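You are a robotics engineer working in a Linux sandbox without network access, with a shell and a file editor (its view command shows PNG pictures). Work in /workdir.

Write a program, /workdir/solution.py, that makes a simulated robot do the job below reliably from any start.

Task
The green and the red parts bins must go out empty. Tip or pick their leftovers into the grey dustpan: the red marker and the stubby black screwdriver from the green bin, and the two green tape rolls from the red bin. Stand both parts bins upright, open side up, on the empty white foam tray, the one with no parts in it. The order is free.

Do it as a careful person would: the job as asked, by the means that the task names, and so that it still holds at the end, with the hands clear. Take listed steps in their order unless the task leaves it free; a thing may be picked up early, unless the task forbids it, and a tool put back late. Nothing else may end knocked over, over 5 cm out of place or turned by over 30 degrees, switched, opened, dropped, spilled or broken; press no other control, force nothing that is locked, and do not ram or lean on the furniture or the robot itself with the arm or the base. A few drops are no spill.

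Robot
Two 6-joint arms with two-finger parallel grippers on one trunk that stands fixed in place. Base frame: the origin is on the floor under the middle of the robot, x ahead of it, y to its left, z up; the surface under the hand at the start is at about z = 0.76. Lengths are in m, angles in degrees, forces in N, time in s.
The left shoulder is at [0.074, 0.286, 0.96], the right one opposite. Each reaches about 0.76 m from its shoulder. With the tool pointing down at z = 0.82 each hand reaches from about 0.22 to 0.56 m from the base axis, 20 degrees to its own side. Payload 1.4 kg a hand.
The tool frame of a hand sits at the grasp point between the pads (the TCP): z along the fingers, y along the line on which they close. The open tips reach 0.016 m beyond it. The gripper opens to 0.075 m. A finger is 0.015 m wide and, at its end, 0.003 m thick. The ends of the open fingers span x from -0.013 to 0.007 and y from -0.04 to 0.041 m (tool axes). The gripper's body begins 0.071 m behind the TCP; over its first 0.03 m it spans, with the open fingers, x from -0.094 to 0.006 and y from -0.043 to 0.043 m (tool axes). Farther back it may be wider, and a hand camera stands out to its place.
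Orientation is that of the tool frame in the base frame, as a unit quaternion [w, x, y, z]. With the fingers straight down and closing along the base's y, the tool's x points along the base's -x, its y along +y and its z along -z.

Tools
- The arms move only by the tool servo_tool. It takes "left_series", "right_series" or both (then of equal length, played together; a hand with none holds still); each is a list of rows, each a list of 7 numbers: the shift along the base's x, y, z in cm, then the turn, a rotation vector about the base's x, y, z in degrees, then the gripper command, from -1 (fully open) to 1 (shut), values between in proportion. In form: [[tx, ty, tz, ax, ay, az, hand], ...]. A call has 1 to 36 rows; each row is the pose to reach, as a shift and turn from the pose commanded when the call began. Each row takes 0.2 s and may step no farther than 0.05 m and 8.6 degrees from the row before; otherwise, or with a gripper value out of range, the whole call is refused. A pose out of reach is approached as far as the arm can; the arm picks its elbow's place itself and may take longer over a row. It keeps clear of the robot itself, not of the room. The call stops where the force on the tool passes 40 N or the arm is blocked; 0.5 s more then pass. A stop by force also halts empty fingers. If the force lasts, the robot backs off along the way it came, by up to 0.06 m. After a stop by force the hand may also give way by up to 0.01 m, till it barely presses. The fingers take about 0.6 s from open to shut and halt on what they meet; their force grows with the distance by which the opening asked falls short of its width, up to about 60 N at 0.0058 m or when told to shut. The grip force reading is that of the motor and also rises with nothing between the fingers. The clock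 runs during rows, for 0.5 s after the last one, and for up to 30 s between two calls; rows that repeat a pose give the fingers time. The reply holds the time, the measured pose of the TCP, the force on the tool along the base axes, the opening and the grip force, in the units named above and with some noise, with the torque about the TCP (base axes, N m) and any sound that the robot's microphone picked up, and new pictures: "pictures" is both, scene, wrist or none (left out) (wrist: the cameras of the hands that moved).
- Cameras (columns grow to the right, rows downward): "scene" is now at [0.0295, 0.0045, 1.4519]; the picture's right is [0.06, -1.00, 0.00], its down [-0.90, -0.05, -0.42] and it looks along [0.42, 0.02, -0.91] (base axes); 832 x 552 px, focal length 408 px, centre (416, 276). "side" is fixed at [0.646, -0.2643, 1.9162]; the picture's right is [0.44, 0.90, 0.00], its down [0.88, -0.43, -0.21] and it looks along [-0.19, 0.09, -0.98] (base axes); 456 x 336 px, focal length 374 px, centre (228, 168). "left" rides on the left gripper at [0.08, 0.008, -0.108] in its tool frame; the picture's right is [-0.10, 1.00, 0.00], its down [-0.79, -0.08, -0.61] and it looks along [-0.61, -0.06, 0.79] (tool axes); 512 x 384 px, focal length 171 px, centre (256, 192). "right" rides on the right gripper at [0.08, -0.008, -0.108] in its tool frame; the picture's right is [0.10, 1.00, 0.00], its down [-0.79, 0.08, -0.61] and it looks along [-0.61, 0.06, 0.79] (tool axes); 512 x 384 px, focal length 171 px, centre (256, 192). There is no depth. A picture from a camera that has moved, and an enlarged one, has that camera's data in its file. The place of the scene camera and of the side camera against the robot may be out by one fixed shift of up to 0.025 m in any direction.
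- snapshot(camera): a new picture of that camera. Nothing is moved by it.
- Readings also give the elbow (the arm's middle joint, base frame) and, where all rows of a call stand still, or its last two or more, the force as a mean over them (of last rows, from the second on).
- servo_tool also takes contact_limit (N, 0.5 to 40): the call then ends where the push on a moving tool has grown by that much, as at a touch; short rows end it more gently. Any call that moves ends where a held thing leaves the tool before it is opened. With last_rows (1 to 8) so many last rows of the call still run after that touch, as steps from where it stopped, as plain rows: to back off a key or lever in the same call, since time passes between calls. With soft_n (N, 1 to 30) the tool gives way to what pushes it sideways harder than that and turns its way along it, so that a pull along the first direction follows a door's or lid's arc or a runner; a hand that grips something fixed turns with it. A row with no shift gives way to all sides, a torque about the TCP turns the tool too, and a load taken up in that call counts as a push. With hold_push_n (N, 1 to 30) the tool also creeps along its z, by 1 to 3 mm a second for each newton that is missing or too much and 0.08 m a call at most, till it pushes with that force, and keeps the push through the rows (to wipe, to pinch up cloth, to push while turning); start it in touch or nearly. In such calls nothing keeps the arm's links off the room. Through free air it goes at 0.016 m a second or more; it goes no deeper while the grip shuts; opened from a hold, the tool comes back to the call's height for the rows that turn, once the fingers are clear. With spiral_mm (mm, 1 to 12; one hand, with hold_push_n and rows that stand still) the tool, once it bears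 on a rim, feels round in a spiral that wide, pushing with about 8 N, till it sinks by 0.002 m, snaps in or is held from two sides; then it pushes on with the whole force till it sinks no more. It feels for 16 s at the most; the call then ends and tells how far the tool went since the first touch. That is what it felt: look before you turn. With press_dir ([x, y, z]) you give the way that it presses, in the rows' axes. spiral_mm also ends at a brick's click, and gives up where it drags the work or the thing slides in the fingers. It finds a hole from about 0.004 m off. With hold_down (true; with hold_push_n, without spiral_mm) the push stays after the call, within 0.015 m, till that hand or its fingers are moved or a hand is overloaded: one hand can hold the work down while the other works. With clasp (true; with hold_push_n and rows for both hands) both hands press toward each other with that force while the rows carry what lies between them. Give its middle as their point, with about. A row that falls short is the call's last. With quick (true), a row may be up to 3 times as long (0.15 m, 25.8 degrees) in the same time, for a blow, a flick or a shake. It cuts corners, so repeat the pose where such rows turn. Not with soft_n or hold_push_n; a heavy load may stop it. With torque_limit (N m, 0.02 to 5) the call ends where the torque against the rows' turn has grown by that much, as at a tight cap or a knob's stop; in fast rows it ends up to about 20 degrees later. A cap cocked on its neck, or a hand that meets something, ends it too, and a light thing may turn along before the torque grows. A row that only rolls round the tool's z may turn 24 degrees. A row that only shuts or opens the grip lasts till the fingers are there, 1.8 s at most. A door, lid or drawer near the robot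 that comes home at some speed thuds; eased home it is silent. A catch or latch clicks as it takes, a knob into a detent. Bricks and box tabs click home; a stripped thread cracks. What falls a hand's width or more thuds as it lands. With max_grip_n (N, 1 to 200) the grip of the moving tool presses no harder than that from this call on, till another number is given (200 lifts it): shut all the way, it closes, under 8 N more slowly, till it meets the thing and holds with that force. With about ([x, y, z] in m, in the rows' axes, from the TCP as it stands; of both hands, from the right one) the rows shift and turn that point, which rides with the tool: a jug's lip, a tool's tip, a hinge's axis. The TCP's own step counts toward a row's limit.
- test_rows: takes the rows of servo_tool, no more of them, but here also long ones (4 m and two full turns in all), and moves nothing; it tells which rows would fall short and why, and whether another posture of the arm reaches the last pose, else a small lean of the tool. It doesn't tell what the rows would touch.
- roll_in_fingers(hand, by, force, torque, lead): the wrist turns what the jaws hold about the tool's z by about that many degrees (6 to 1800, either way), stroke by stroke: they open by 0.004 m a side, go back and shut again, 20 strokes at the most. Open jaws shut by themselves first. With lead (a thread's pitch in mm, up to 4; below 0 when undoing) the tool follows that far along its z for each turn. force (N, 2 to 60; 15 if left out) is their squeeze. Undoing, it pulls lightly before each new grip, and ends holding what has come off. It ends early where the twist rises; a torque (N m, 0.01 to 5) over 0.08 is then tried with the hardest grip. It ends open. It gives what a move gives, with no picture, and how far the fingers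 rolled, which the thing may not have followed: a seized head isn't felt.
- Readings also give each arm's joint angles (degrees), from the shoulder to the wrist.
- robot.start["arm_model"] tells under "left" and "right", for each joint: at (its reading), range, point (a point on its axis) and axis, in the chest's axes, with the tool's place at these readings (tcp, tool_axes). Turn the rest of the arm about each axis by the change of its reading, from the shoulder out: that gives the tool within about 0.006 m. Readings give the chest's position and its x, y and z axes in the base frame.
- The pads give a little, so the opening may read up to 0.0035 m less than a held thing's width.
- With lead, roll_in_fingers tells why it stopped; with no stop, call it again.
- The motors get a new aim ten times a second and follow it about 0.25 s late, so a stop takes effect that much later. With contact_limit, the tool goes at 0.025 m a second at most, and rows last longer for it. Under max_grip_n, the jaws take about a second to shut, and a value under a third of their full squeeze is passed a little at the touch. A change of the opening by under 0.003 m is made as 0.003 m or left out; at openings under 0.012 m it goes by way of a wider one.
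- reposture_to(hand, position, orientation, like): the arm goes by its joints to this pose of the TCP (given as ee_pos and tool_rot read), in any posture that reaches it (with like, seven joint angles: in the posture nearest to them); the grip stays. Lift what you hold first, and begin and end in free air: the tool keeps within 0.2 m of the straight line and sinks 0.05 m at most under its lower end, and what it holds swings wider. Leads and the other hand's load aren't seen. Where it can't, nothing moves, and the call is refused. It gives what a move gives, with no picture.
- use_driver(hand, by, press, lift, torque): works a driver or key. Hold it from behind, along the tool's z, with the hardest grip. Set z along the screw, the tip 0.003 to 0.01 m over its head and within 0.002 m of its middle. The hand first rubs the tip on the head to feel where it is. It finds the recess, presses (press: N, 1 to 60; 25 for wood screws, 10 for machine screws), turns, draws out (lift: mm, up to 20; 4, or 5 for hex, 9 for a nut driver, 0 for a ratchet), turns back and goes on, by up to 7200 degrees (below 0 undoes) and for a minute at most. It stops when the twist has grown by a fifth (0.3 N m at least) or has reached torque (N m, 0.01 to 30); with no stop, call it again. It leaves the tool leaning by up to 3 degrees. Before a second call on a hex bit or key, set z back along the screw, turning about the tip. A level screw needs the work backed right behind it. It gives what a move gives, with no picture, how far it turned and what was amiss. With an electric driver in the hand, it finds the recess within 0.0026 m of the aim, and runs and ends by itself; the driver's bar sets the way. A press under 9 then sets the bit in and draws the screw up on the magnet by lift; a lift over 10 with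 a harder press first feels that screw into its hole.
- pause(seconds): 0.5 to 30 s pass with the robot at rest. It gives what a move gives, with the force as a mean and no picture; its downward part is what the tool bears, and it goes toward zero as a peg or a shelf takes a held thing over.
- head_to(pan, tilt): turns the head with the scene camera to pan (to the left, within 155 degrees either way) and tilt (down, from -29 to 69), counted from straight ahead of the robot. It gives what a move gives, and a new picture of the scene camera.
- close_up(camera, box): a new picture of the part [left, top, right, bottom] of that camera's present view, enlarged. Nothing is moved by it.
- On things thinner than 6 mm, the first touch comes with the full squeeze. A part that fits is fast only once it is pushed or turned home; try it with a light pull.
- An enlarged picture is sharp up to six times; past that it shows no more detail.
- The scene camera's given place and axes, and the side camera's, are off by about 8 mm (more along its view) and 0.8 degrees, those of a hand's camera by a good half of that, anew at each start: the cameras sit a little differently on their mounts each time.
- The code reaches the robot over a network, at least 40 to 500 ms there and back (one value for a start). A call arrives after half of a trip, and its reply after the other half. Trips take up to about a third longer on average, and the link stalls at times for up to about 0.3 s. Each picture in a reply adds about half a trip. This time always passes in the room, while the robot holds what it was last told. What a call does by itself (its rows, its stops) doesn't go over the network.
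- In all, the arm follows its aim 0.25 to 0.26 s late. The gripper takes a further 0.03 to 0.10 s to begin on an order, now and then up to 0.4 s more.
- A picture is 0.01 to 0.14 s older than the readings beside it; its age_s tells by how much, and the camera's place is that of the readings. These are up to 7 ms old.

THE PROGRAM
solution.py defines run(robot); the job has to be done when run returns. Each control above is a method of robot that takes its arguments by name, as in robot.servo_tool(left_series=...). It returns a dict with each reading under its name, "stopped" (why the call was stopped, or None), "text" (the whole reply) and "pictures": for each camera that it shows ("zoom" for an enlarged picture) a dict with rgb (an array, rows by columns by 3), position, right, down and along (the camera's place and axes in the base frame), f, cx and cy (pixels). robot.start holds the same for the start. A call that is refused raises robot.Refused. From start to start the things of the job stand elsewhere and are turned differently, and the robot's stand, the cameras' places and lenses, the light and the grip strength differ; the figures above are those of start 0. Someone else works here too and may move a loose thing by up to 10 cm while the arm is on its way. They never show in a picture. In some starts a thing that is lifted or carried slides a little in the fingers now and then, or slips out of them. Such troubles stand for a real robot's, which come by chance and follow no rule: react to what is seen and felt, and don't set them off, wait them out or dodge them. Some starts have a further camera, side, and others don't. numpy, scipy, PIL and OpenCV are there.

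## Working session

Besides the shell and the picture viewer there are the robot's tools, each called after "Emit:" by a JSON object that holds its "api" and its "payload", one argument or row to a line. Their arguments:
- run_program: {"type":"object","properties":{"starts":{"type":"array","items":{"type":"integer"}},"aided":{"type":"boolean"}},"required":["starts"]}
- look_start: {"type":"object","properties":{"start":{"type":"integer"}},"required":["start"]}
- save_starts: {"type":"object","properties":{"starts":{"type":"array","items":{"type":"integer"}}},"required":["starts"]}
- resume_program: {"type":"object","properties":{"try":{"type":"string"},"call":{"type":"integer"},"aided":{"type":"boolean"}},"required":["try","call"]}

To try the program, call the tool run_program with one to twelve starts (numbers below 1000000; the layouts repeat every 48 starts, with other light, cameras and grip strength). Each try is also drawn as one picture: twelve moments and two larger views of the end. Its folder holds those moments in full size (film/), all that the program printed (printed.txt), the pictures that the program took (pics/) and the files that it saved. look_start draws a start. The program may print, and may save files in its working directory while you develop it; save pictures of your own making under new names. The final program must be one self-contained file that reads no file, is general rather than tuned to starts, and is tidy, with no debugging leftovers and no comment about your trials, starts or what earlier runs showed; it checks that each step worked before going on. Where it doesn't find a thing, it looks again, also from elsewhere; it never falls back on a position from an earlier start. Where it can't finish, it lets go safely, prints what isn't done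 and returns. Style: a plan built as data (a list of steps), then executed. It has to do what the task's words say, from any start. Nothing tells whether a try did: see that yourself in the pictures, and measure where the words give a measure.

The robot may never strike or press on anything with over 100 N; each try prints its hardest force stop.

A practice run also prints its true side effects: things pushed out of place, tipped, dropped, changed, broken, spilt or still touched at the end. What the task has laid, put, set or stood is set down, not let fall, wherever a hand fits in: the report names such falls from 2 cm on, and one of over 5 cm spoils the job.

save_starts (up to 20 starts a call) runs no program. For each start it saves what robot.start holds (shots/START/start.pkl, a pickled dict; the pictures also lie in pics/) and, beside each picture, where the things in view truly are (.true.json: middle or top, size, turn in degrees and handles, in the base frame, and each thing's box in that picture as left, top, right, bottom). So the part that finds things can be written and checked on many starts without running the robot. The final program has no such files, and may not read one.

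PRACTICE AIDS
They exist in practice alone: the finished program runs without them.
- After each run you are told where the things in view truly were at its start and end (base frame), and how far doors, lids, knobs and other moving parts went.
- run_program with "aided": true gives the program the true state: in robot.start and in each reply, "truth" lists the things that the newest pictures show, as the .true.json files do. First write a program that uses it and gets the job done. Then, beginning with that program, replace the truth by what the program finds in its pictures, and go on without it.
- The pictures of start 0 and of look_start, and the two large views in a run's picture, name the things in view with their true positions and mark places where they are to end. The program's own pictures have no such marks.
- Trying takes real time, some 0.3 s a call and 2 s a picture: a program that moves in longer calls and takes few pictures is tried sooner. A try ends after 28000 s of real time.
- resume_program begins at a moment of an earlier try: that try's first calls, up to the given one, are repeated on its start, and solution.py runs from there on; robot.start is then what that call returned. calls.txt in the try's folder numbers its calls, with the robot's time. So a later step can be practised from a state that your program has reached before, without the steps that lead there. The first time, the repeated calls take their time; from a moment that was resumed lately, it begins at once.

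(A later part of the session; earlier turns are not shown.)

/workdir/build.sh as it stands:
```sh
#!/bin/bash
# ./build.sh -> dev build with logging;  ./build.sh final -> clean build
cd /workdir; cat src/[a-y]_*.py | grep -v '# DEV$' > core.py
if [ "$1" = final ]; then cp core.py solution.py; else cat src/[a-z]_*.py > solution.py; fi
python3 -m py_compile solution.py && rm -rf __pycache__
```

```bash
cd /workdir; cat src/z_dev.py; cat tmp/tr.sh
```

```text
import pickle, time, traceback, builtins
np.set_printoptions(precision=4, suppress=True, linewidth=200)


def print(*a):
    DEV.say(*a)
    if not str(a[0]).startswith('Next'):
        builtins.print(f'[{len(DEV.log)}]', *[str(x)[:110] for x in a])


class DEV:
    log, views, lines = [], [], []

    @staticmethod
    def say(*a):
        DEV.lines.append(' '.join(map(str, a)))

    @staticmethod
    def keep(tag, job, view, arm=None, tool=None):
        x = DEV.log[-1]['reply']['pictures']; hand = 'zoom' if 'zoom' in x else 'scene' if 'scene' in x else list(x)[0]
        if tag == 'look' and hand != arm.hand: return
        gains = job.gains if hand in ('zoom', 'scene') else [a for a in job.arms if a.hand == hand][0].gains
        DEV.views.append(dict(call=len(DEV.log), tag=tag, hand=hand, pose=(view.pose.pos, view.pose.rot),
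                              prior=None if tool is None else (tool.pos, tool.rot), mount=(arm.mount.pos, arm.mount.rot) if arm else None,
                              gains=gains, hidden=np.packbits(view.hidden > .5), edge=job.bench.pose.pos[0],
                              things={t.name: (t.pose.pos.copy(), t.pose.rot.copy()) for t in job.others()}))

    @staticmethod
    def seen(tag, job, view, arm=None, tool=None, seen=None):
        things = job.others()
        s = ' '.join(f'{t.name[:3]} {t.match:.2f}/{t.seen}' for t in things if t.seen)
        if arm:
            s += f' d {np.round((seen.pos - tool.pos) * 1000, 1)} {np.round(turn_vector(seen.rot @ tool.rot.T), 1)}'
        else:
            s += ' | ' + ' '.join(f'{t.name[:3]} {t.pose.pos[0]:.3f},{t.pose.pos[1]:.3f},{t.pose.yaw:.0f}' for t in things) + f' edge {job.bench.pose.pos[0]:.3f}'
        DEV.say(f'  [{len(DEV.log)}] {tag}', s)
        DEV.keep(tag, job, view, arm, tool)

    @staticmethod
    def hold(arm, view, shape, taken):
        t = view.pose @ arm.mount.inverse()
        DEV.say(f'  [{len(DEV.log)}] hold {shape.match:.2f}/{shape.seen} d {np.round((t.pos - taken.pos) * 1000, 1)} {np.round(turn_vector(t.rot @ taken.rot.T), 1)} w {arm.width}')
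        DEV.views.append(dict(call=len(DEV.log), tag='hold', hand=arm.hand, pose=(view.pose.pos, view.pose.rot), prior=(taken.pos, taken.rot),
                              mount=(arm.mount.pos, arm.mount.rot), gains=arm.gains, hidden=np.packbits(view.hidden > .5), edge=0,
                              things={shape.name: (shape.pose.pos, shape.pose.rot)}))

    @staticmethod
    def noted(job, view, homes, found):
        DEV.say(f'  [{len(DEV.log)}]   ' + ' '.join(f'{"" if i in job.items else "X"}{"" if i in found else "old:"}{i.home.name[:3]}/{i.kind[:2]} {i.local.pos[0]:.3f},{i.local.pos[1]:.3f},{i.local.yaw:.0f} s{i.score:.2f} |'
                                                    for i in found + [i for i in job.items if i not in found and i.home in homes]))
        DEV.keep('note', job, view)
        DEV.views[-1]['homes'] = [h.name for h in homes]


class Spy:
    def __init__(self, robot):
        self._robot, self.start, self.Refused = robot, robot.start, robot.Refused

    def __getattr__(self, name):
        def call(**kw):
            reply = getattr(self._robot, name)(**kw)
            DEV.log.append(dict(name=name, kw=kw, reply=reply))
            extra = [l for l in reply['text'].split('\n') if any(w in l for w in ('reach', 'sound', 'short', 'heard'))]
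            if extra or (reply['stopped'] and 'contact_limit' not in kw):
                DEV.say(f'  [{len(DEV.log)}] !!', extra, reply['stopped'])
            return reply
        return call


_run = run


def run(robot):
    t0 = time.process_time()
    try:
        _run(Spy(robot))
    except Exception:
        builtins.print(traceback.format_exc()); DEV.say(traceback.format_exc())
    pickle.dump(dict(start=robot.start, log=DEV.log, views=DEV.views), open('log.pkl', 'wb'))
    open('dev.txt', 'w').write('\n'.join(DEV.lines) + '\n')
    print('END pics', len({v['call'] for v in DEV.views}), f'cpu {time.process_time() - t0:.0f}')
#!/bin/bash
# tr.sh RUN [before] [after] [max]
grep -m${4:-9} -B${2:-8} -A${3:-0} 'Trouble' /workdir/runs/$1/dev.txt | cut -c1-210
```

```bash
cd /workdir; ./build.sh; awk 'length>120' core.py | wc -l; ls runs | tail -15
```

```text
0
021_start68
021_start69
021_start70
021_start71
021_start72
022_start66
022_start70
022_start73
022_start74
022_start75
022_start76
022_start77
022_start96
022_start97
022_start98
```

Emit:
{"api": "run_program", "payload": {
  "starts": [99,100,101,102,103,104,105,106,107,108,109,110]
}}

```text
start 99: the program ran to its end; ended at 517 s after 238 calls; force stops 0; side effects: none; picture: runs/023_start99/film.png
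truly, at the start (base frame, m): stubby screwdriver middle [0.445, -0.12, 0.78], turned -90.0 degrees; dustpan middle [0.482, 0.312, 0.792], turned 0.0 degrees; marker pen middle [0.53, -0.12, 0.773], turned 0.0 degrees; insulating tape middle [0.542, 0.096, 0.773], turned 89.0 degrees; insulating tape middle [0.442, 0.097, 0.773], turned 89.0 degrees; green parts bin middle [0.51, -0.12, 0.822], turned -90.0 degrees; side base tray top [0.56, -0.42, 0.78], turned -90.0 degrees; red reject bin middle [0.492, 0.097, 0.822], turned 89.0 degrees; side base tray middle [0.56, -0.42, 0.774], turned -90.0 degrees
truly, at the end (base frame, m): stubby screwdriver middle [0.554, 0.274, 0.78], turned -25.0 degrees; dustpan middle [0.482, 0.312, 0.792], turned 0.0 degrees; marker pen middle [0.536, 0.232, 0.773], turned -15.0 degrees; insulating tape middle [0.554, 0.388, 0.773], turned -180.0 degrees; insulating tape middle [0.499, 0.338, 0.773], turned 179.0 degrees; green parts bin middle [0.562, -0.335, 0.842], turned -91.0 degrees; side base tray top [0.56, -0.42, 0.779], turned -90.0 degrees; red reject bin middle [0.525, -0.501, 0.842], turned 91.0 degrees; side base tray middle [0.56, -0.42, 0.774], turned -90.0 degrees
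truly, parts that move: tester's power switch turns from -12 (shut) to 12 (open) degrees: -12 at the start, -12 to -12 on the way, -12 at the end; green test button slides from 0 (shut) to 3 (open) mm: -0 at the start, -0 to -0 on the way, -0 at the end; bench scale tare button slides from 0 (shut) to 2 (open) mm: -0 at the start, -0 to -0 on the way, -0 at the end; screwdriver bit turns from 0 (shut) to 360 (open) degrees: -0 at the start, -0 to -0 on the way, -0 at the end; screwdriver trigger turns from 0 (shut) to 5 (open) degrees: -0 at the start, -0 to -0 on the way, -0 at the end
[38] Trouble: the fingers missed the tape
[152] Trouble: the left arm stopped: stopped in row 7 (left hand): the held thing left the tool; the commanded pose is now th
[238] All done.
[238] END pics 66 cpu 39

start 100: the program ran to its end; ended at 435 s after 220 calls; force stops 0; side effects: none; picture: runs/023_start100/film.png
truly, at the start (base frame, m): stubby screwdriver middle [0.395, -0.12, 0.78], turned -90.0 degrees; dustpan middle [0.432, 0.312, 0.792], turned 0.0 degrees; marker pen middle [0.48, -0.12, 0.773], turned 0.0 degrees; insulating tape middle [0.559, 0.077, 0.773], turned 91.0 degrees; insulating tape middle [0.459, 0.076, 0.773], turned 91.0 degrees; green parts bin middle [0.46, -0.12, 0.822], turned -90.0 degrees; side base tray top [0.51, -0.42, 0.78], turned -90.0 degrees; red reject bin middle [0.509, 0.077, 0.822], turned 91.0 degrees; side base tray middle [0.51, -0.42, 0.774], turned -90.0 degrees
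truly, at the end (base frame, m): stubby screwdriver middle [0.485, 0.274, 0.78], turned -18.0 degrees; dustpan middle [0.432, 0.312, 0.792], turned 0.0 degrees; marker pen middle [0.488, 0.23, 0.772], turned -14.0 degrees; insulating tape middle [0.509, 0.389, 0.774], turned 176.0 degrees; insulating tape middle [0.446, 0.345, 0.773], turned 90.0 degrees; green parts bin middle [0.509, -0.333, 0.842], turned -90.0 degrees; side base tray top [0.51, -0.42, 0.779], turned -90.0 degrees; red reject bin middle [0.473, -0.502, 0.842], turned 91.0 degrees; side base tray middle [0.51, -0.42, 0.774], turned -90.0 degrees; tester's power switch middle [0.68, 0.6, 0.81], turned to -12.0 degrees (shut -12.0, open 12.0); green test button middle [0.68, 0.64, 0.812], slid to -0.0 (shut 0.0, open 0.003)
truly, parts that move: tester's power switch turns from -12 (shut) to 12 (open) degrees: -12 at the start, -12 to -12 on the way, -12 at the end; green test button slides from 0 (shut) to 3 (open) mm: -0 at the start, -0 to -0 on the way, -0 at the end; bench scale tare button slides from 0 (shut) to 2 (open) mm: -0 at the start, -0 to -0 on the way, -0 at the end; screwdriver bit turns from 0 (shut) to 360 (open) degrees: -0 at the start, -0 to -0 on the way, -0 at the end; screwdriver trigger turns from 0 (shut) to 5 (open) degrees: -0 at the start, -0 to -0 on the way, -0 at the end
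[220] All done.
[220] END pics 61 cpu 39

start 101: the program ran to its end; ended at 505 s after 240 calls; force stops 0; side effects: none; picture: runs/023_start101/film.png
truly, at the start (base frame, m): stubby screwdriver middle [0.505, -0.158, 0.78], turned 82.0 degrees; dustpan middle [0.432, 0.262, 0.792], turned 0.0 degrees; marker pen middle [0.421, -0.146, 0.773], turned 172.0 degrees; insulating tape middle [0.466, 0.043, 0.773], turned -94.0 degrees; insulating tape middle [0.566, 0.036, 0.773], turned -94.0 degrees; green parts bin middle [0.441, -0.149, 0.822], turned 82.0 degrees; side base tray top [0.51, -0.47, 0.78], turned -90.0 degrees; red reject bin middle [0.516, 0.04, 0.822], turned -94.0 degrees; side base tray middle [0.51, -0.47, 0.774], turned -90.0 degrees
truly, at the end (base frame, m): stubby screwdriver middle [0.46, 0.224, 0.78], turned -4.0 degrees; dustpan middle [0.432, 0.262, 0.792], turned 0.0 degrees; marker pen middle [0.478, 0.188, 0.772], turned -179.0 degrees; insulating tape middle [0.511, 0.337, 0.774], turned -179.0 degrees; insulating tape middle [0.453, 0.288, 0.773], turned -90.0 degrees; green parts bin middle [0.513, -0.386, 0.842], turned 90.0 degrees; side base tray top [0.51, -0.47, 0.779], turned -90.0 degrees; red reject bin middle [0.503, -0.563, 0.842], turned -90.0 degrees; side base tray middle [0.51, -0.47, 0.774], turned -90.0 degrees; tester's power switch middle [0.68, 0.55, 0.81], turned to -12.0 degrees (shut -12.0, open 12.0); green test button middle [0.68, 0.59, 0.812], slid to -0.0 (shut 0.0, open 0.003)
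truly, parts that move: tester's power switch turns from -12 (shut) to 12 (open) degrees: -12 at the start, -12 to -12 on the way, -12 at the end; green test button slides from 0 (shut) to 3 (open) mm: -0 at the start, -0 to -0 on the way, -0 at the end; bench scale tare button slides from 0 (shut) to 2 (open) mm: -0 at the start, -0 to -0 on the way, -0 at the end; screwdriver trigger turns from 0 (shut) to 5 (open) degrees: -0 at the start, -0 to -0 on the way, -0 at the end; screwdriver bit turns from 0 (shut) to 360 (open) degrees: -0 at the start, -0 to -0 on the way, -0 at the end
[240] All done.
[240] END pics 61 cpu 36

start 102: the program ran to its end; ended at 425 s after 212 calls; force stops 0; side effects: none; picture: runs/023_start102/film.png
truly, at the start (base frame, m): stubby screwdriver middle [0.445, -0.07, 0.78], turned -90.0 degrees; dustpan middle [0.483, 0.362, 0.792], turned 0.0 degrees; marker pen middle [0.53, -0.07, 0.773], turned 0.0 degrees; insulating tape middle [0.467, 0.103, 0.773], turned -81.0 degrees; insulating tape middle [0.565, 0.118, 0.773], turned -81.0 degrees; green parts bin middle [0.51, -0.07, 0.822], turned -90.0 degrees; side base tray top [0.56, -0.37, 0.78], turned -90.0 degrees; red reject bin middle [0.516, 0.111, 0.822], turned -81.0 degrees; side base tray middle [0.56, -0.37, 0.774], turned -90.0 degrees
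truly, at the end (base frame, m): stubby screwdriver middle [0.534, 0.316, 0.786], turned -63.0 degrees; dustpan middle [0.483, 0.362, 0.792], turned 0.0 degrees; marker pen middle [0.539, 0.296, 0.772], turned -1.0 degrees; insulating tape middle [0.553, 0.43, 0.773], turned 1.0 degrees; insulating tape middle [0.506, 0.39, 0.773], turned -89.0 degrees; green parts bin middle [0.554, -0.279, 0.842], turned -90.0 degrees; side base tray top [0.56, -0.37, 0.779], turned -90.0 degrees; red reject bin middle [0.527, -0.454, 0.842], turned -92.0 degrees
truly, parts that move: tester's power switch turns from -12 (shut) to 12 (open) degrees: -12 at the start, -12 to -12 on the way, -12 at the end; green test button slides from 0 (shut) to 3 (open) mm: -0 at the start, -0 to -0 on the way, -0 at the end; bench scale tare button slides from 0 (shut) to 2 (open) mm: -0 at the start, -0 to -0 on the way, -0 at the end; screwdriver bit turns from 0 (shut) to 360 (open) degrees: -0 at the start, -0 to -0 on the way, -0 at the end; screwdriver trigger turns from 0 (shut) to 5 (open) degrees: -0 at the start, -0 to -0 on the way, -0 at the end
[212] All done.
[212] END pics 59 cpu 36

start 103: the program ran to its end; ended at 537 s after 233 calls; force stops 0; side effects: none; picture: runs/023_start103/film.png
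truly, at the start (base frame, m): stubby screwdriver middle [0.398, -0.113, 0.78], turned -95.0 degrees; dustpan middle [0.432, 0.312, 0.792], turned 0.0 degrees; marker pen middle [0.483, -0.12, 0.773], turned -5.0 degrees; insulating tape middle [0.41, 0.07, 0.773], turned -90.0 degrees; insulating tape middle [0.51, 0.07, 0.773], turned -90.0 degrees; green parts bin middle [0.463, -0.118, 0.822], turned -95.0 degrees; side base tray top [0.51, -0.42, 0.78], turned -90.0 degrees; red reject bin middle [0.46, 0.07, 0.822], turned -90.0 degrees; side base tray middle [0.51, -0.42, 0.774], turned -90.0 degrees
truly, at the end (base frame, m): stubby screwdriver middle [0.501, 0.286, 0.78], turned 72.0 degrees; dustpan middle [0.432, 0.312, 0.792], turned 0.0 degrees; marker pen middle [0.487, 0.232, 0.772], turned -14.0 degrees; insulating tape middle [0.506, 0.385, 0.774], turned 180.0 degrees; insulating tape middle [0.453, 0.337, 0.773], turned -90.0 degrees; green parts bin middle [0.509, -0.333, 0.842], turned -90.0 degrees; side base tray top [0.51, -0.42, 0.779], turned -90.0 degrees; red reject bin middle [0.479, -0.504, 0.842], turned -90.0 degrees; side base tray middle [0.51, -0.42, 0.774], turned -90.0 degrees; tester's power switch middle [0.68, 0.6, 0.81], turned to -12.0 degrees (shut -12.0, open 12.0); green test button middle [0.68, 0.64, 0.812], slid to -0.0 (shut 0.0, open 0.003)
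truly, parts that move: tester's power switch turns from -12 (shut) to 12 (open) degrees: -12 at the start, -12 to -12 on the way, -12 at the end; green test button slides from 0 (shut) to 3 (open) mm: -0 at the start, -0 to -0 on the way, -0 at the end; bench scale tare button slides from 0 (shut) to 2 (open) mm: -0 at the start, -0 to -0 on the way, -0 at the end; screwdriver bit turns from 0 (shut) to 360 (open) degrees: -0 at the start, -0 to -0 on the way, -0 at the end; screwdriver trigger turns from 0 (shut) to 5 (open) degrees: -0 at the start, -0 to -0 on the way, -0 at the end
[233] Not done: the screwdriver into the dustpan
[233] END pics 81 cpu 55

start 104: the program ran to its end; ended at 552 s after 227 calls; force stops 0; side effects: none; picture: runs/023_start104/film.png
truly, at the start (base frame, m): stubby screwdriver middle [0.445, -0.17, 0.78], turned -90.0 degrees; dustpan middle [0.482, 0.262, 0.792], turned 0.0 degrees; marker pen middle [0.53, -0.17, 0.773], turned 0.0 degrees; insulating tape middle [0.514, 0.032, 0.773], turned -91.0 degrees; insulating tape middle [0.614, 0.03, 0.773], turned -91.0 degrees; green parts bin middle [0.51, -0.17, 0.822], turned -90.0 degrees; side base tray top [0.56, -0.47, 0.78], turned -90.0 degrees; red reject bin middle [0.564, 0.031, 0.822], turned -91.0 degrees
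truly, at the end (base frame, m): stubby screwdriver middle [0.545, 0.233, 0.78], turned 26.0 degrees; dustpan middle [0.482, 0.262, 0.792], turned 0.0 degrees; marker pen middle [0.535, 0.181, 0.772], turned 0.0 degrees; insulating tape middle [0.555, 0.335, 0.774], turned 6.0 degrees; insulating tape middle [0.506, 0.287, 0.773], turned -90.0 degrees; green parts bin middle [0.564, -0.395, 0.842], turned -90.0 degrees; side base tray top [0.56, -0.47, 0.779], turned -90.0 degrees; red reject bin middle [0.529, -0.559, 0.842], turned -90.0 degrees; side base tray middle [0.56, -0.47, 0.774], turned -90.0 degrees
truly, parts that move: tester's power switch turns from -12 (shut) to 12 (open) degrees: -12 at the start, -12 to -12 on the way, -12 at the end; green test button slides from 0 (shut) to 3 (open) mm: -0 at the start, -0 to -0 on the way, -0 at the end; bench scale tare button slides from 0 (shut) to 2 (open) mm: -0 at the start, -0 to -0 on the way, -0 at the end; screwdriver bit turns from 0 (shut) to 360 (open) degrees: -0 at the start, -0 to -0 on the way, -0 at the end; screwdriver trigger turns from 0 (shut) to 5 (open) degrees: -0 at the start, -0 to -0 on the way, -0 at the end
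[227] All done.
[227] END pics 60 cpu 37

start 105: the program ran to its end; ended at 420 s after 198 calls; force stops 0; side effects: none; picture: runs/023_start105/film.png
truly, at the start (base frame, m): stubby screwdriver middle [0.495, -0.18, 0.78], turned 85.0 degrees; dustpan middle [0.382, 0.262, 0.792], turned 0.0 degrees; marker pen middle [0.41, -0.172, 0.773], turned 175.0 degrees; insulating tape middle [0.478, 0.025, 0.773], turned 82.0 degrees; insulating tape middle [0.378, 0.039, 0.773], turned 82.0 degrees; green parts bin middle [0.43, -0.174, 0.822], turned 85.0 degrees; side base tray top [0.46, -0.47, 0.78], turned -90.0 degrees; red reject bin middle [0.428, 0.032, 0.822], turned 82.0 degrees; side base tray middle [0.46, -0.47, 0.774], turned -90.0 degrees
truly, at the end (base frame, m): stubby screwdriver middle [0.414, 0.227, 0.78], turned -2.0 degrees; dustpan middle [0.382, 0.262, 0.792], turned 0.0 degrees; marker pen middle [0.426, 0.187, 0.773], turned -180.0 degrees; insulating tape middle [0.459, 0.339, 0.774], turned -180.0 degrees; insulating tape middle [0.396, 0.296, 0.773], turned 89.0 degrees; green parts bin middle [0.449, -0.381, 0.842], turned 92.0 degrees; side base tray top [0.46, -0.47, 0.779], turned -90.0 degrees; red reject bin middle [0.421, -0.553, 0.842], turned 91.0 degrees; side base tray middle [0.46, -0.47, 0.774], turned -90.0 degrees; tester's power switch middle [0.63, 0.55, 0.81], turned to -12.0 degrees (shut -12.0, open 12.0); green test button middle [0.63, 0.59, 0.812], slid to -0.0 (shut 0.0, open 0.003); power supply plug middle [0.68, 0.402, 0.805], turned -90.0 degrees; speaker tester middle [0.65, 0.61, 0.79], turned -90.0 degrees
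truly, parts that move: tester's power switch turns from -12 (shut) to 12 (open) degrees: -12 at the start, -12 to -12 on the way, -12 at the end; green test button slides from 0 (shut) to 3 (open) mm: -0 at the start, -0 to -0 on the way, -0 at the end; bench scale tare button slides from 0 (shut) to 2 (open) mm: -0 at the start, -0 to -0 on the way, -0 at the end; screwdriver trigger turns from 0 (shut) to 5 (open) degrees: -0 at the start, -0 to -0 on the way, -0 at the end; screwdriver bit turns from 0 (shut) to 360 (open) degrees: -0 at the start, -0 to -0 on the way, -0 at the end
[198] All done.
[198] END pics 56 cpu 36

start 106: the program ran to its end; ended at 535 s after 226 calls; force stops 0; side effects: none; picture: runs/023_start106/film.png
truly, at the start (base frame, m): stubby screwdriver middle [0.483, -0.157, 0.78], turned -90.0 degrees; dustpan middle [0.482, 0.262, 0.792], turned 0.0 degrees; marker pen middle [0.568, -0.157, 0.773], turned 0.0 degrees; insulating tape middle [0.46, 0.02, 0.773], turned -90.0 degrees; insulating tape middle [0.56, 0.02, 0.773], turned -90.0 degrees; green parts bin middle [0.548, -0.157, 0.822], turned -90.0 degrees; side base tray top [0.56, -0.47, 0.78], turned -90.0 degrees; red reject bin middle [0.51, 0.02, 0.822], turned -90.0 degrees
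truly, at the end (base frame, m): stubby screwdriver middle [0.542, 0.224, 0.78], turned -10.0 degrees; dustpan middle [0.482, 0.262, 0.792], turned 0.0 degrees; marker pen middle [0.537, 0.181, 0.773], turned -14.0 degrees; insulating tape middle [0.559, 0.328, 0.774], turned 2.0 degrees; insulating tape middle [0.5, 0.288, 0.773], turned -90.0 degrees; green parts bin middle [0.565, -0.385, 0.842], turned -90.0 degrees; side base tray top [0.56, -0.47, 0.779], turned -90.0 degrees; red reject bin middle [0.527, -0.556, 0.842], turned -90.0 degrees; side base tray middle [0.56, -0.47, 0.774], turned -90.0 degrees
truly, parts that move: tester's power switch turns from -12 (shut) to 12 (open) degrees: -12 at the start, -12 to -12 on the way, -12 at the end; green test button slides from 0 (shut) to 3 (open) mm: -0 at the start, -0 to -0 on the way, -0 at the end; bench scale tare button slides from 0 (shut) to 2 (open) mm: -0 at the start, -0 to -0 on the way, -0 at the end; screwdriver bit turns from 0 (shut) to 360 (open) degrees: -0 at the start, -0 to -0 on the way, -0 at the end; screwdriver trigger turns from 0 (shut) to 5 (open) degrees: -0 at the start, -0 to -0 on the way, -0 at the end
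[226] All done.
[226] END pics 59 cpu 37

start 107: the program ran to its end; ended at 614 s after 296 calls; force stops 0; side effects: none; picture: runs/023_start107/film.png
truly, at the start (base frame, m): stubby screwdriver middle [0.345, -0.12, 0.78], turned -90.0 degrees; dustpan middle [0.382, 0.312, 0.792], turned 0.0 degrees; marker pen middle [0.43, -0.12, 0.773], turned 0.0 degrees; insulating tape middle [0.369, 0.089, 0.773], turned -104.0 degrees; insulating tape middle [0.466, 0.065, 0.773], turned -104.0 degrees; green parts bin middle [0.41, -0.12, 0.822], turned -90.0 degrees; side base tray top [0.46, -0.42, 0.78], turned -90.0 degrees; red reject bin middle [0.417, 0.077, 0.822], turned -104.0 degrees; side base tray middle [0.46, -0.42, 0.774], turned -90.0 degrees
truly, at the end (base frame, m): stubby screwdriver middle [0.425, 0.274, 0.778], turned -164.0 degrees; dustpan middle [0.383, 0.312, 0.792], turned 0.0 degrees; marker pen middle [0.433, 0.239, 0.773], turned -1.0 degrees; insulating tape middle [0.458, 0.388, 0.774], turned 4.0 degrees; insulating tape middle [0.404, 0.343, 0.773], turned -92.0 degrees; green parts bin middle [0.434, -0.335, 0.842], turned -90.0 degrees; side base tray top [0.46, -0.42, 0.779], turned -90.0 degrees; red reject bin middle [0.43, -0.508, 0.842], turned -90.0 degrees; side base tray middle [0.46, -0.42, 0.774], turned -90.0 degrees; tester's power switch middle [0.63, 0.6, 0.81], turned to -12.0 degrees (shut -12.0, open 12.0); green test button middle [0.63, 0.64, 0.812], slid to -0.0 (shut 0.0, open 0.003); power supply plug middle [0.68, 0.452, 0.805], turned -90.0 degrees; speaker tester middle [0.65, 0.66, 0.79], turned -90.0 degrees
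truly, parts that move: tester's power switch turns from -12 (shut) to 12 (open) degrees: -12 at the start, -12 to -12 on the way, -12 at the end; green test button slides from 0 (shut) to 3 (open) mm: -0 at the start, -0 to -0 on the way, -0 at the end; bench scale tare button slides from 0 (shut) to 2 (open) mm: -0 at the start, -0 to -0 on the way, -0 at the end; screwdriver trigger turns from 0 (shut) to 5 (open) degrees: -0 at the start, -0 to -0 on the way, -0 at the end; screwdriver bit turns from 0 (shut) to 360 (open) degrees: -0 at the start, -0 to -0 on the way, -0 at the end
[66] Trouble: the red bin has slid in the fingers
[192] Trouble: the left arm stopped: stopped in row 12 (left hand): the held thing left the tool; the commanded pose is now t
[296] All done.
[296] END pics 77 cpu 56

start 108: the program ran to its end; ended at 461 s after 212 calls; force stops 0; side effects: none; picture: runs/023_start108/film.png
truly, at the start (base frame, m): stubby screwdriver middle [0.395, -0.12, 0.78], turned -90.0 degrees; dustpan middle [0.432, 0.312, 0.792], turned 0.0 degrees; marker pen middle [0.48, -0.12, 0.773], turned 0.0 degrees; insulating tape middle [0.379, 0.061, 0.773], turned -86.0 degrees; insulating tape middle [0.479, 0.067, 0.773], turned -86.0 degrees; green parts bin middle [0.46, -0.12, 0.822], turned -90.0 degrees; side base tray top [0.51, -0.42, 0.78], turned -90.0 degrees; red reject bin middle [0.429, 0.064, 0.822], turned -86.0 degrees; side base tray middle [0.51, -0.42, 0.774], turned -90.0 degrees
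truly, at the end (base frame, m): stubby screwdriver middle [0.505, 0.277, 0.78], turned -29.0 degrees; dustpan middle [0.433, 0.312, 0.792], turned 0.0 degrees; marker pen middle [0.486, 0.235, 0.772], turned -14.0 degrees; insulating tape middle [0.51, 0.389, 0.774], turned 179.0 degrees; insulating tape middle [0.456, 0.343, 0.773], turned -90.0 degrees; green parts bin middle [0.509, -0.333, 0.842], turned -90.0 degrees; side base tray top [0.51, -0.42, 0.779], turned -90.0 degrees; red reject bin middle [0.478, -0.505, 0.842], turned -90.0 degrees; side base tray middle [0.51, -0.42, 0.774], turned -90.0 degrees; tester's power switch middle [0.68, 0.6, 0.81], turned to -12.0 degrees (shut -12.0, open 12.0); green test button middle [0.68, 0.64, 0.812], slid to -0.0 (shut 0.0, open 0.003)
truly, parts that move: tester's power switch turns from -12 (shut) to 12 (open) degrees: -12 at the start, -12 to -12 on the way, -12 at the end; green test button slides from 0 (shut) to 3 (open) mm: -0 at the start, -0 to -0 on the way, -0 at the end; bench scale tare button slides from 0 (shut) to 2 (open) mm: -0 at the start, -0 to -0 on the way, -0 at the end; screwdriver bit turns from 0 (shut) to 360 (open) degrees: -0 at the start, -0 to -0 on the way, -0 at the end; screwdriver trigger turns from 0 (shut) to 5 (open) degrees: -0 at the start, -0 to -0 on the way, -0 at the end
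[38] Trouble: the left arm stopped: stopped in row 5 (left hand): the held thing left the tool; the commanded pose is now th
[212] All done.
[212] END pics 59 cpu 35

start 109: the program ran to its end; ended at 425 s after 218 calls; force stops 0; side effects: none; picture: runs/023_start109/film.png
truly, at the start (base frame, m): stubby screwdriver middle [0.395, -0.07, 0.78], turned -90.0 degrees; dustpan middle [0.433, 0.362, 0.792], turned 0.0 degrees; marker pen middle [0.48, -0.07, 0.773], turned 0.0 degrees; insulating tape middle [0.579, 0.124, 0.773], turned 101.0 degrees; insulating tape middle [0.481, 0.106, 0.773], turned 101.0 degrees; green parts bin middle [0.46, -0.07, 0.822], turned -90.0 degrees; side base tray top [0.51, -0.37, 0.78], turned -90.0 degrees; red reject bin middle [0.53, 0.115, 0.822], turned 101.0 degrees; side base tray middle [0.51, -0.37, 0.774], turned -90.0 degrees
truly, at the end (base frame, m): stubby screwdriver middle [0.502, 0.346, 0.78], turned 14.0 degrees; dustpan middle [0.433, 0.362, 0.792], turned 0.0 degrees; marker pen middle [0.492, 0.298, 0.773], turned 0.0 degrees; insulating tape middle [0.506, 0.438, 0.774], turned -180.0 degrees; insulating tape middle [0.444, 0.393, 0.773], turned 91.0 degrees; green parts bin middle [0.502, -0.287, 0.842], turned -89.0 degrees; side base tray top [0.51, -0.37, 0.779], turned -90.0 degrees; red reject bin middle [0.478, -0.455, 0.842], turned 90.0 degrees; side base tray middle [0.51, -0.37, 0.774], turned -90.0 degrees
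truly, parts that move: tester's power switch turns from -12 (shut) to 12 (open) degrees: -12 at the start, -12 to -12 on the way, -12 at the end; green test button slides from 0 (shut) to 3 (open) mm: -0 at the start, -0 to -0 on the way, -0 at the end; bench scale tare button slides from 0 (shut) to 2 (open) mm: -0 at the start, -0 to -0 on the way, -0 at the end; screwdriver bit turns from 0 (shut) to 360 (open) degrees: -0 at the start, -0 to -0 on the way, -0 at the end; screwdriver trigger turns from 0 (shut) to 5 (open) degrees: -0 at the start, -0 to -0 on the way, -0 at the end
[218] All done.
[218] END pics 61 cpu 38

start 110: the program ran to its end; ended at 389 s after 188 calls; force stops 0; side effects: none; picture: runs/023_start110/film.png
truly, at the start (base frame, m): stubby screwdriver middle [0.475, -0.126, 0.78], turned 79.0 degrees; dustpan middle [0.382, 0.312, 0.792], turned 0.0 degrees; marker pen middle [0.391, -0.109, 0.773], turned 169.0 degrees; insulating tape middle [0.33, 0.085, 0.773], turned -91.0 degrees; insulating tape middle [0.43, 0.083, 0.773], turned -91.0 degrees; green parts bin middle [0.411, -0.113, 0.822], turned 79.0 degrees; side base tray top [0.46, -0.42, 0.78], turned -90.0 degrees; red reject bin middle [0.38, 0.084, 0.822], turned -91.0 degrees; side base tray middle [0.46, -0.42, 0.774], turned -90.0 degrees; screwdriver trigger middle [0.68, -0.365, 0.797], turned to -0.0 degrees (shut 0.0, open 5.0); electric screwdriver middle [0.68, -0.357, 0.776], turned -90.0 degrees
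truly, at the end (base frame, m): stubby screwdriver middle [0.416, 0.278, 0.78], turned -1.0 degrees; dustpan middle [0.383, 0.312, 0.792], turned 0.0 degrees; marker pen middle [0.429, 0.237, 0.773], turned -179.0 degrees; insulating tape middle [0.46, 0.388, 0.774], turned 179.0 degrees; insulating tape middle [0.404, 0.342, 0.773], turned -90.0 degrees; green parts bin middle [0.433, -0.324, 0.842], turned 90.0 degrees; side base tray top [0.46, -0.42, 0.779], turned -90.0 degrees; red reject bin middle [0.424, -0.51, 0.842], turned -89.0 degrees; side base tray middle [0.46, -0.42, 0.774], turned -90.0 degrees; tester's power switch middle [0.63, 0.6, 0.81], turned to -12.0 degrees (shut -12.0, open 12.0); green test button middle [0.63, 0.64, 0.812], slid to -0.0 (shut 0.0, open 0.003); power supply plug middle [0.68, 0.452, 0.805], turned -90.0 degrees; speaker tester middle [0.65, 0.66, 0.79], turned -90.0 degrees
truly, parts that move: screwdriver trigger turns from 0 (shut) to 5 (open) degrees: -0 at the start, -0 to -0 on the way, -0 at the end; tester's power switch turns from -12 (shut) to 12 (open) degrees: -12 at the start, -12 to -12 on the way, -12 at the end; green test button slides from 0 (shut) to 3 (open) mm: -0 at the start, -0 to -0 on the way, -0 at the end; bench scale tare button slides from 0 (shut) to 2 (open) mm: -0 at the start, -0 to -0 on the way, -0 at the end; screwdriver bit turns from 0 (shut) to 360 (open) degrees: -0 at the start, -0 to -0 on the way, -0 at the end
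[188] All done.
[188] END pics 53 cpu 31
```

```bash
cd /workdir; grep -n 'screwdriver into' runs/023_start103/dev.txt | head -3; awk '/the screwdriver into/{f=1} f' runs/023_start103/dev.txt | cut -c1-250 | head -90
```

```text
109:Next: the screwdriver into the dustpan
148:Next: the screwdriver into the dustpan
153:Next: the screwdriver into the dustpan
Next: the screwdriver into the dustpan
  [136] look tra 0.00/7 gre 0.95/143 d [  2.9 -11.3  -2.7] [-0.4  2.9 -0.4]
  [136]   gre/sc 0.065,0.007,96 s0.61 |
   pick screwdriver 1.2 0.05 0
   settle [0.0002 0.0004 0.0001] 0.4
   lower None [-0.      0.      0.0029] [0.1, 0.3, 3.1]
  [140] look gre 0.91/145 d [-0.3  1.9  1.9] [-0.4 -0.2  0.5]
   close [] 0.0
   settle [-0.0005  0.0001 -0.0009] 0.6
   lower None [-0.0009  0.      0.0027] [-1.8, 1.4, 4.4]
   width 0.033
   drop screwdriver 5.6 [ 0.075 -0.015  0.003] 75.0
  [149] look dus 0.83/104 d [5.1 6.7 3. ] [ 0.3 -0.4 -0.1]
  [151] look dus 0.96/116 d [-0.6 -0.3  1.4] [0.6 0.2 0.2]
   settle [-0.001   0.     -0.0008] 0.2
   lower None [0.0007 0.0011 0.0001] [0.6, 0.2, 2.3]
  [157] survey tra 1.00/102 red 0.82/102 gre 0.95/91 dus 0.99/126 | tra 0.510,-0.425,0 red 0.480,-0.509,179 gre 0.424,0.021,-169 dus 0.424,0.304,1 edge 0.316
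  [158]   dus/ta 0.076,0.072,0 s0.93 | dus/ta 0.022,0.024,0 s0.90 | dus/ma 0.057,-0.077,-16 s0.90 | dus/sc 0.062,-0.073,-87 s0.46 |
Next: the green bin onto the tray
   carry green bin 0.7 right [ 0.    -0.073  0.095] 0.03 [0.    0.086 0.02 ] 180 tilt 30
  [161] look tra 0.00/16 gre 0.97/92 dus 0.96/155 d [ 0.8  0.  -5. ] [-1.  -0.4  0.1]
   settle [ 0.0003 -0.0003  0.0001] 0.2
  [164] look tra 0.00/15 gre 0.98/89 dus 0.95/141 d [-1.4  0.8 -0.7] [-0.  -0.   0.2]
   settle [-0.0005  0.0012 -0.0005] 0.3
   lower None [-0.0001  0.0011  0.0065] [-0.1, 2.0, 1.5]
   lower None [-0.0003  0.0004 -0.001 ] [-3.4, -2.8, 0.2]
   recheck green bin 0.0 0.005 1
   width 0.0029
  [171] hold 0.95/101 d [5.8 0.1 2.5] [ 0.3  1.3 -0. ] w 0.0029
  [172] watch tra 0.99/77 red 0.78/146 gre 0.00/10 d [0.1 0.7 0.4] [ 0.3  0.1 -0.1]
  [174] hold 0.75/100 d [4.5 0.1 1.3] [ 0.7  1.2 -0.3] w 0.0029
  [175] watch tra 1.00/120 gre 0.98/80 d [-1.3  7.1  2.5] [ 2.1  0.1 -0.4]
   settle [ 0.0004  0.0012 -0.0005] 0.1
  [178] hold 0.73/100 d [4.8 0.  1.6] [ 0.2  1.1 -0.3] w 0.0029
  [179] watch tra 1.00/129 gre 0.90/67 d [-0.6 -0.6  1.2] [1.  0.5 0. ]
   settle [ 0.0005 -0.0005 -0.0013] 0.1
   lower None [ 0.0007  0.0004 -0.0017] [1.2, -0.5, 1.4]
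  [187] survey tra 1.00/82 red 0.85/78 gre 0.83/92 dus 1.00/125 | tra 0.510,-0.425,0 red 0.478,-0.506,-179 gre 0.510,-0.336,180 dus 0.424,0.304,0 edge 0.316
  [188]   dus/ta 0.075,0.072,0 s0.93 | dus/ta 0.022,0.025,0 s0.89 | dus/ma 0.057,-0.077,-16 s0.89 | old:dus/sc 0.062,-0.073,-87 s0.00 |
Next: the screwdriver into the dustpan
  [190] look dus 0.98/97 d [-0.2 -4.  -7. ] [ 0.6 -1.   0.4]
  [190]   dus/ta 0.023,0.024,0 s0.97 | dus/ta 0.076,0.073,0 s0.96 | dus/ma 0.058,-0.080,-14 s0.67 | dus/sc 0.071,-0.025,72 s0.51 |
  [192] survey tra 1.00/82 red 0.86/78 gre 0.83/92 dus 1.00/127 | tra 0.510,-0.425,0 red 0.478,-0.506,-179 gre 0.510,-0.336,179 dus 0.424,0.304,0 edge 0.316
  [193]   dus/ta 0.075,0.072,0 s0.93 | dus/ta 0.022,0.025,0 s0.90 | dus/ma 0.057,-0.077,-16 s0.89 | old:dus/sc 0.071,-0.025,72 s0.00 |
Next: the screwdriver into the dustpan
  [195] look tra 0.00/30 gre 0.00/4 dus 0.98/119 d [-3.   6.2 -0.8] [ 0.9 -0.5 -0.2]
  [195]   dus/ta 0.075,0.073,0 s0.93 | dus/ta 0.022,0.025,0 s0.93 | dus/ma 0.058,-0.079,-16 s0.77 | dus/sc 0.068,-0.026,71 s0.78 |
  [197] survey tra 1.00/82 red 0.86/78 gre 0.84/92 dus 1.00/124 | tra 0.510,-0.425,0 red 0.478,-0.506,-179 gre 0.510,-0.336,179 dus 0.425,0.304,0 edge 0.316
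  [198]   dus/ta 0.075,0.072,0 s0.93 | dus/ta 0.022,0.025,0 s0.90 | dus/ma 0.057,-0.077,-16 s0.89 | old:dus/sc 0.068,-0.026,71 s0.00 |
Next: the screwdriver into the dustpan
  [200] look tra 0.95/37 gre 0.00/21 dus 1.00/128 d [-1.9 -5.8 -3.1] [-1.8 -0.2 -0.2]
  [200]   dus/ta 0.023,0.025,0 s0.93 | dus/ta 0.076,0.072,0 s0.93 | dus/ma 0.058,-0.080,-16 s0.69 | dus/sc 0.068,-0.026,72 s0.68 |
  [202] survey tra 1.00/82 red 0.85/78 gre 0.84/92 dus 1.00/125 | tra 0.510,-0.425,0 red 0.478,-0.506,-179 gre 0.510,-0.336,179 dus 0.425,0.304,0 edge 0.316
  [203]   dus/ta 0.075,0.072,0 s0.93 | dus/ta 0.022,0.025,0 s0.89 | dus/ma 0.057,-0.077,-16 s0.89 | old:dus/sc 0.068,-0.026,72 s0.00 |
Next: the screwdriver into the dustpan
  [205] look tra 1.00/37 gre 0.00/18 dus 0.99/130 d [-0.5 -0.8 -0.4] [ 0.1 -0.1  0.2]
  [205]   dus/ta 0.023,0.025,0 s0.93 | dus/ta 0.076,0.072,0 s0.93 | dus/ma 0.057,-0.080,-16 s0.71 | dus/sc 0.068,-0.026,72 s0.67 |
  [207] survey tra 1.00/82 red 0.85/78 gre 0.84/92 dus 1.00/125 | tra 0.510,-0.425,0 red 0.478,-0.506,-179 gre 0.510,-0.336,179 dus 0.424,0.304,0 edge 0.316
  [208]   dus/ta 0.075,0.072,0 s0.93 | dus/ta 0.022,0.025,0 s0.89 | dus/ma 0.057,-0.077,-16 s0.89 | old:dus/sc 0.068,-0.026,72 s0.00 |
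Next: the screwdriver into the dustpan
  [210] look tra 1.00/35 gre 0.00/18 dus 0.99/131 d [-0.2 -0.7 -0.1] [-0.2 -0.  -0.1]
  [210]   dus/ta 0.023,0.025,0 s0.93 | dus/ta 0.076,0.072,0 s0.93 | dus/ma 0.057,-0.080,-16 s0.71 | dus/sc 0.068,-0.026,72 s0.67 |
  [212] survey tra 1.00/82 red 0.85/78 gre 0.83/92 dus 1.00/127 | tra 0.510,-0.425,0 red 0.478,-0.506,-179 gre 0.510,-0.336,179 dus 0.425,0.304,0 edge 0.316
  [213]   dus/ta 0.075,0.072,0 s0.93 | dus/ta 0.022,0.025,0 s0.89 | dus/ma 0.057,-0.077,-16 s0.89 | old:dus/sc 0.068,-0.026,72 s0.00 |
Next: the screwdriver into the dustpan
  [215] look tra 0.95/38 gre 0.00/20 dus 0.98/131 d [-0.   0.1  0.2] [ 0.2 -0.1  0.1]
  [215]   dus/ta 0.023,0.025,0 s0.94 | dus/ta 0.076,0.072,0 s0.93 | dus/ma 0.058,-0.080,-16 s0.70 | dus/sc 0.068,-0.026,72 s0.69 |
  [217] survey tra 1.00/82 red 0.85/78 gre 0.83/92 dus 1.00/125 | tra 0.510,-0.425,0 red 0.478,-0.506,-179 gre 0.510,-0.336,179 dus 0.424,0.304,0 edge 0.316
  [218]   dus/ta 0.075,0.072,0 s0.93 | dus/ta 0.022,0.025,0 s0.89 | dus/ma 0.057,-0.077,-16 s0.89 | old:dus/sc 0.068,-0.026,72 s0.00 |
Next: the screwdriver into the dustpan
  [220] look tra 1.00/36 gre 0.00/18 dus 0.98/130 d [-0.2 -0.7 -0.2] [-0.1  0.1 -0.2]
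  [220]   dus/ta 0.023,0.025,0 s0.93 | dus/ta 0.076,0.073,0 s0.92 | dus/ma 0.057,-0.080,-16 s0.72 | dus/sc 0.068,-0.026,72 s0.66 |
  [222] survey tra 1.00/82 red 0.84/78 gre 0.83/92 dus 1.00/126 | tra 0.510,-0.425,0 red 0.478,-0.506,-179 gre 0.510,-0.336,179 dus 0.425,0.304,0 edge 0.316
  [223]   dus/ta 0.075,0.072,0 s0.93 | dus/ta 0.022,0.025,0 s0.89 | dus/ma 0.057,-0.077,-16 s0.89 | old:dus/sc 0.068,-0.026,72 s0.00 |
Next: the screwdriver into the dustpan
  [225] look tra 0.97/36 gre 0.00/18 dus 0.99/131 d [ 0.1 -0.1 -0.2] [ 0.1 -0.1  0. ]
  [225]   dus/ta 0.023,0.025,0 s0.93 | dus/ta 0.076,0.073,0 s0.93 | dus/ma 0.058,-0.080,-16 s0.70 | dus/sc 0.068,-0.026,72 s0.66 |
  [227] survey tra 1.00/82 red 0.85/78 gre 0.83/92 dus 1.00/125 | tra 0.510,-0.425,0 red 0.478,-0.506,-179 gre 0.510,-0.336,179 dus 0.425,0.304,0 edge 0.316
  [228]   dus/ta 0.075,0.072,0 s0.93 | dus/ta 0.022,0.025,0 s0.89 | dus/ma 0.057,-0.077,-16 s0.89 | old:dus/sc 0.068,-0.026,72 s0.00 |
Next: the screwdriver into the dustpan
  [230] look tra 0.97/36 gre 0.00/18 dus 0.99/131 d [0.2 0.3 0.1] [0.1 0.  0.2]
  [230]   dus/ta 0.023,0.025,0 s0.93 | dus/ta 0.076,0.073,0 s0.92 | dus/ma 0.056,-0.079,-16 s0.69 | dus/sc 0.068,-0.026,72 s0.67 |
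  [232] survey tra 1.00/82 red 0.85/78 gre 0.83/92 dus 1.00/124 | tra 0.510,-0.425,0 red 0.478,-0.506,-179 gre 0.510,-0.336,179 dus 0.424,0.304,0 edge 0.316
  [233]   dus/ta 0.075,0.072,0 s0.93 | dus/ta 0.022,0.025,0 s0.89 | dus/ma 0.057,-0.077,-16 s0.89 | old:dus/sc 0.068,-0.026,72 s0.00 |
Not done: the screwdriver into the dustpan
```

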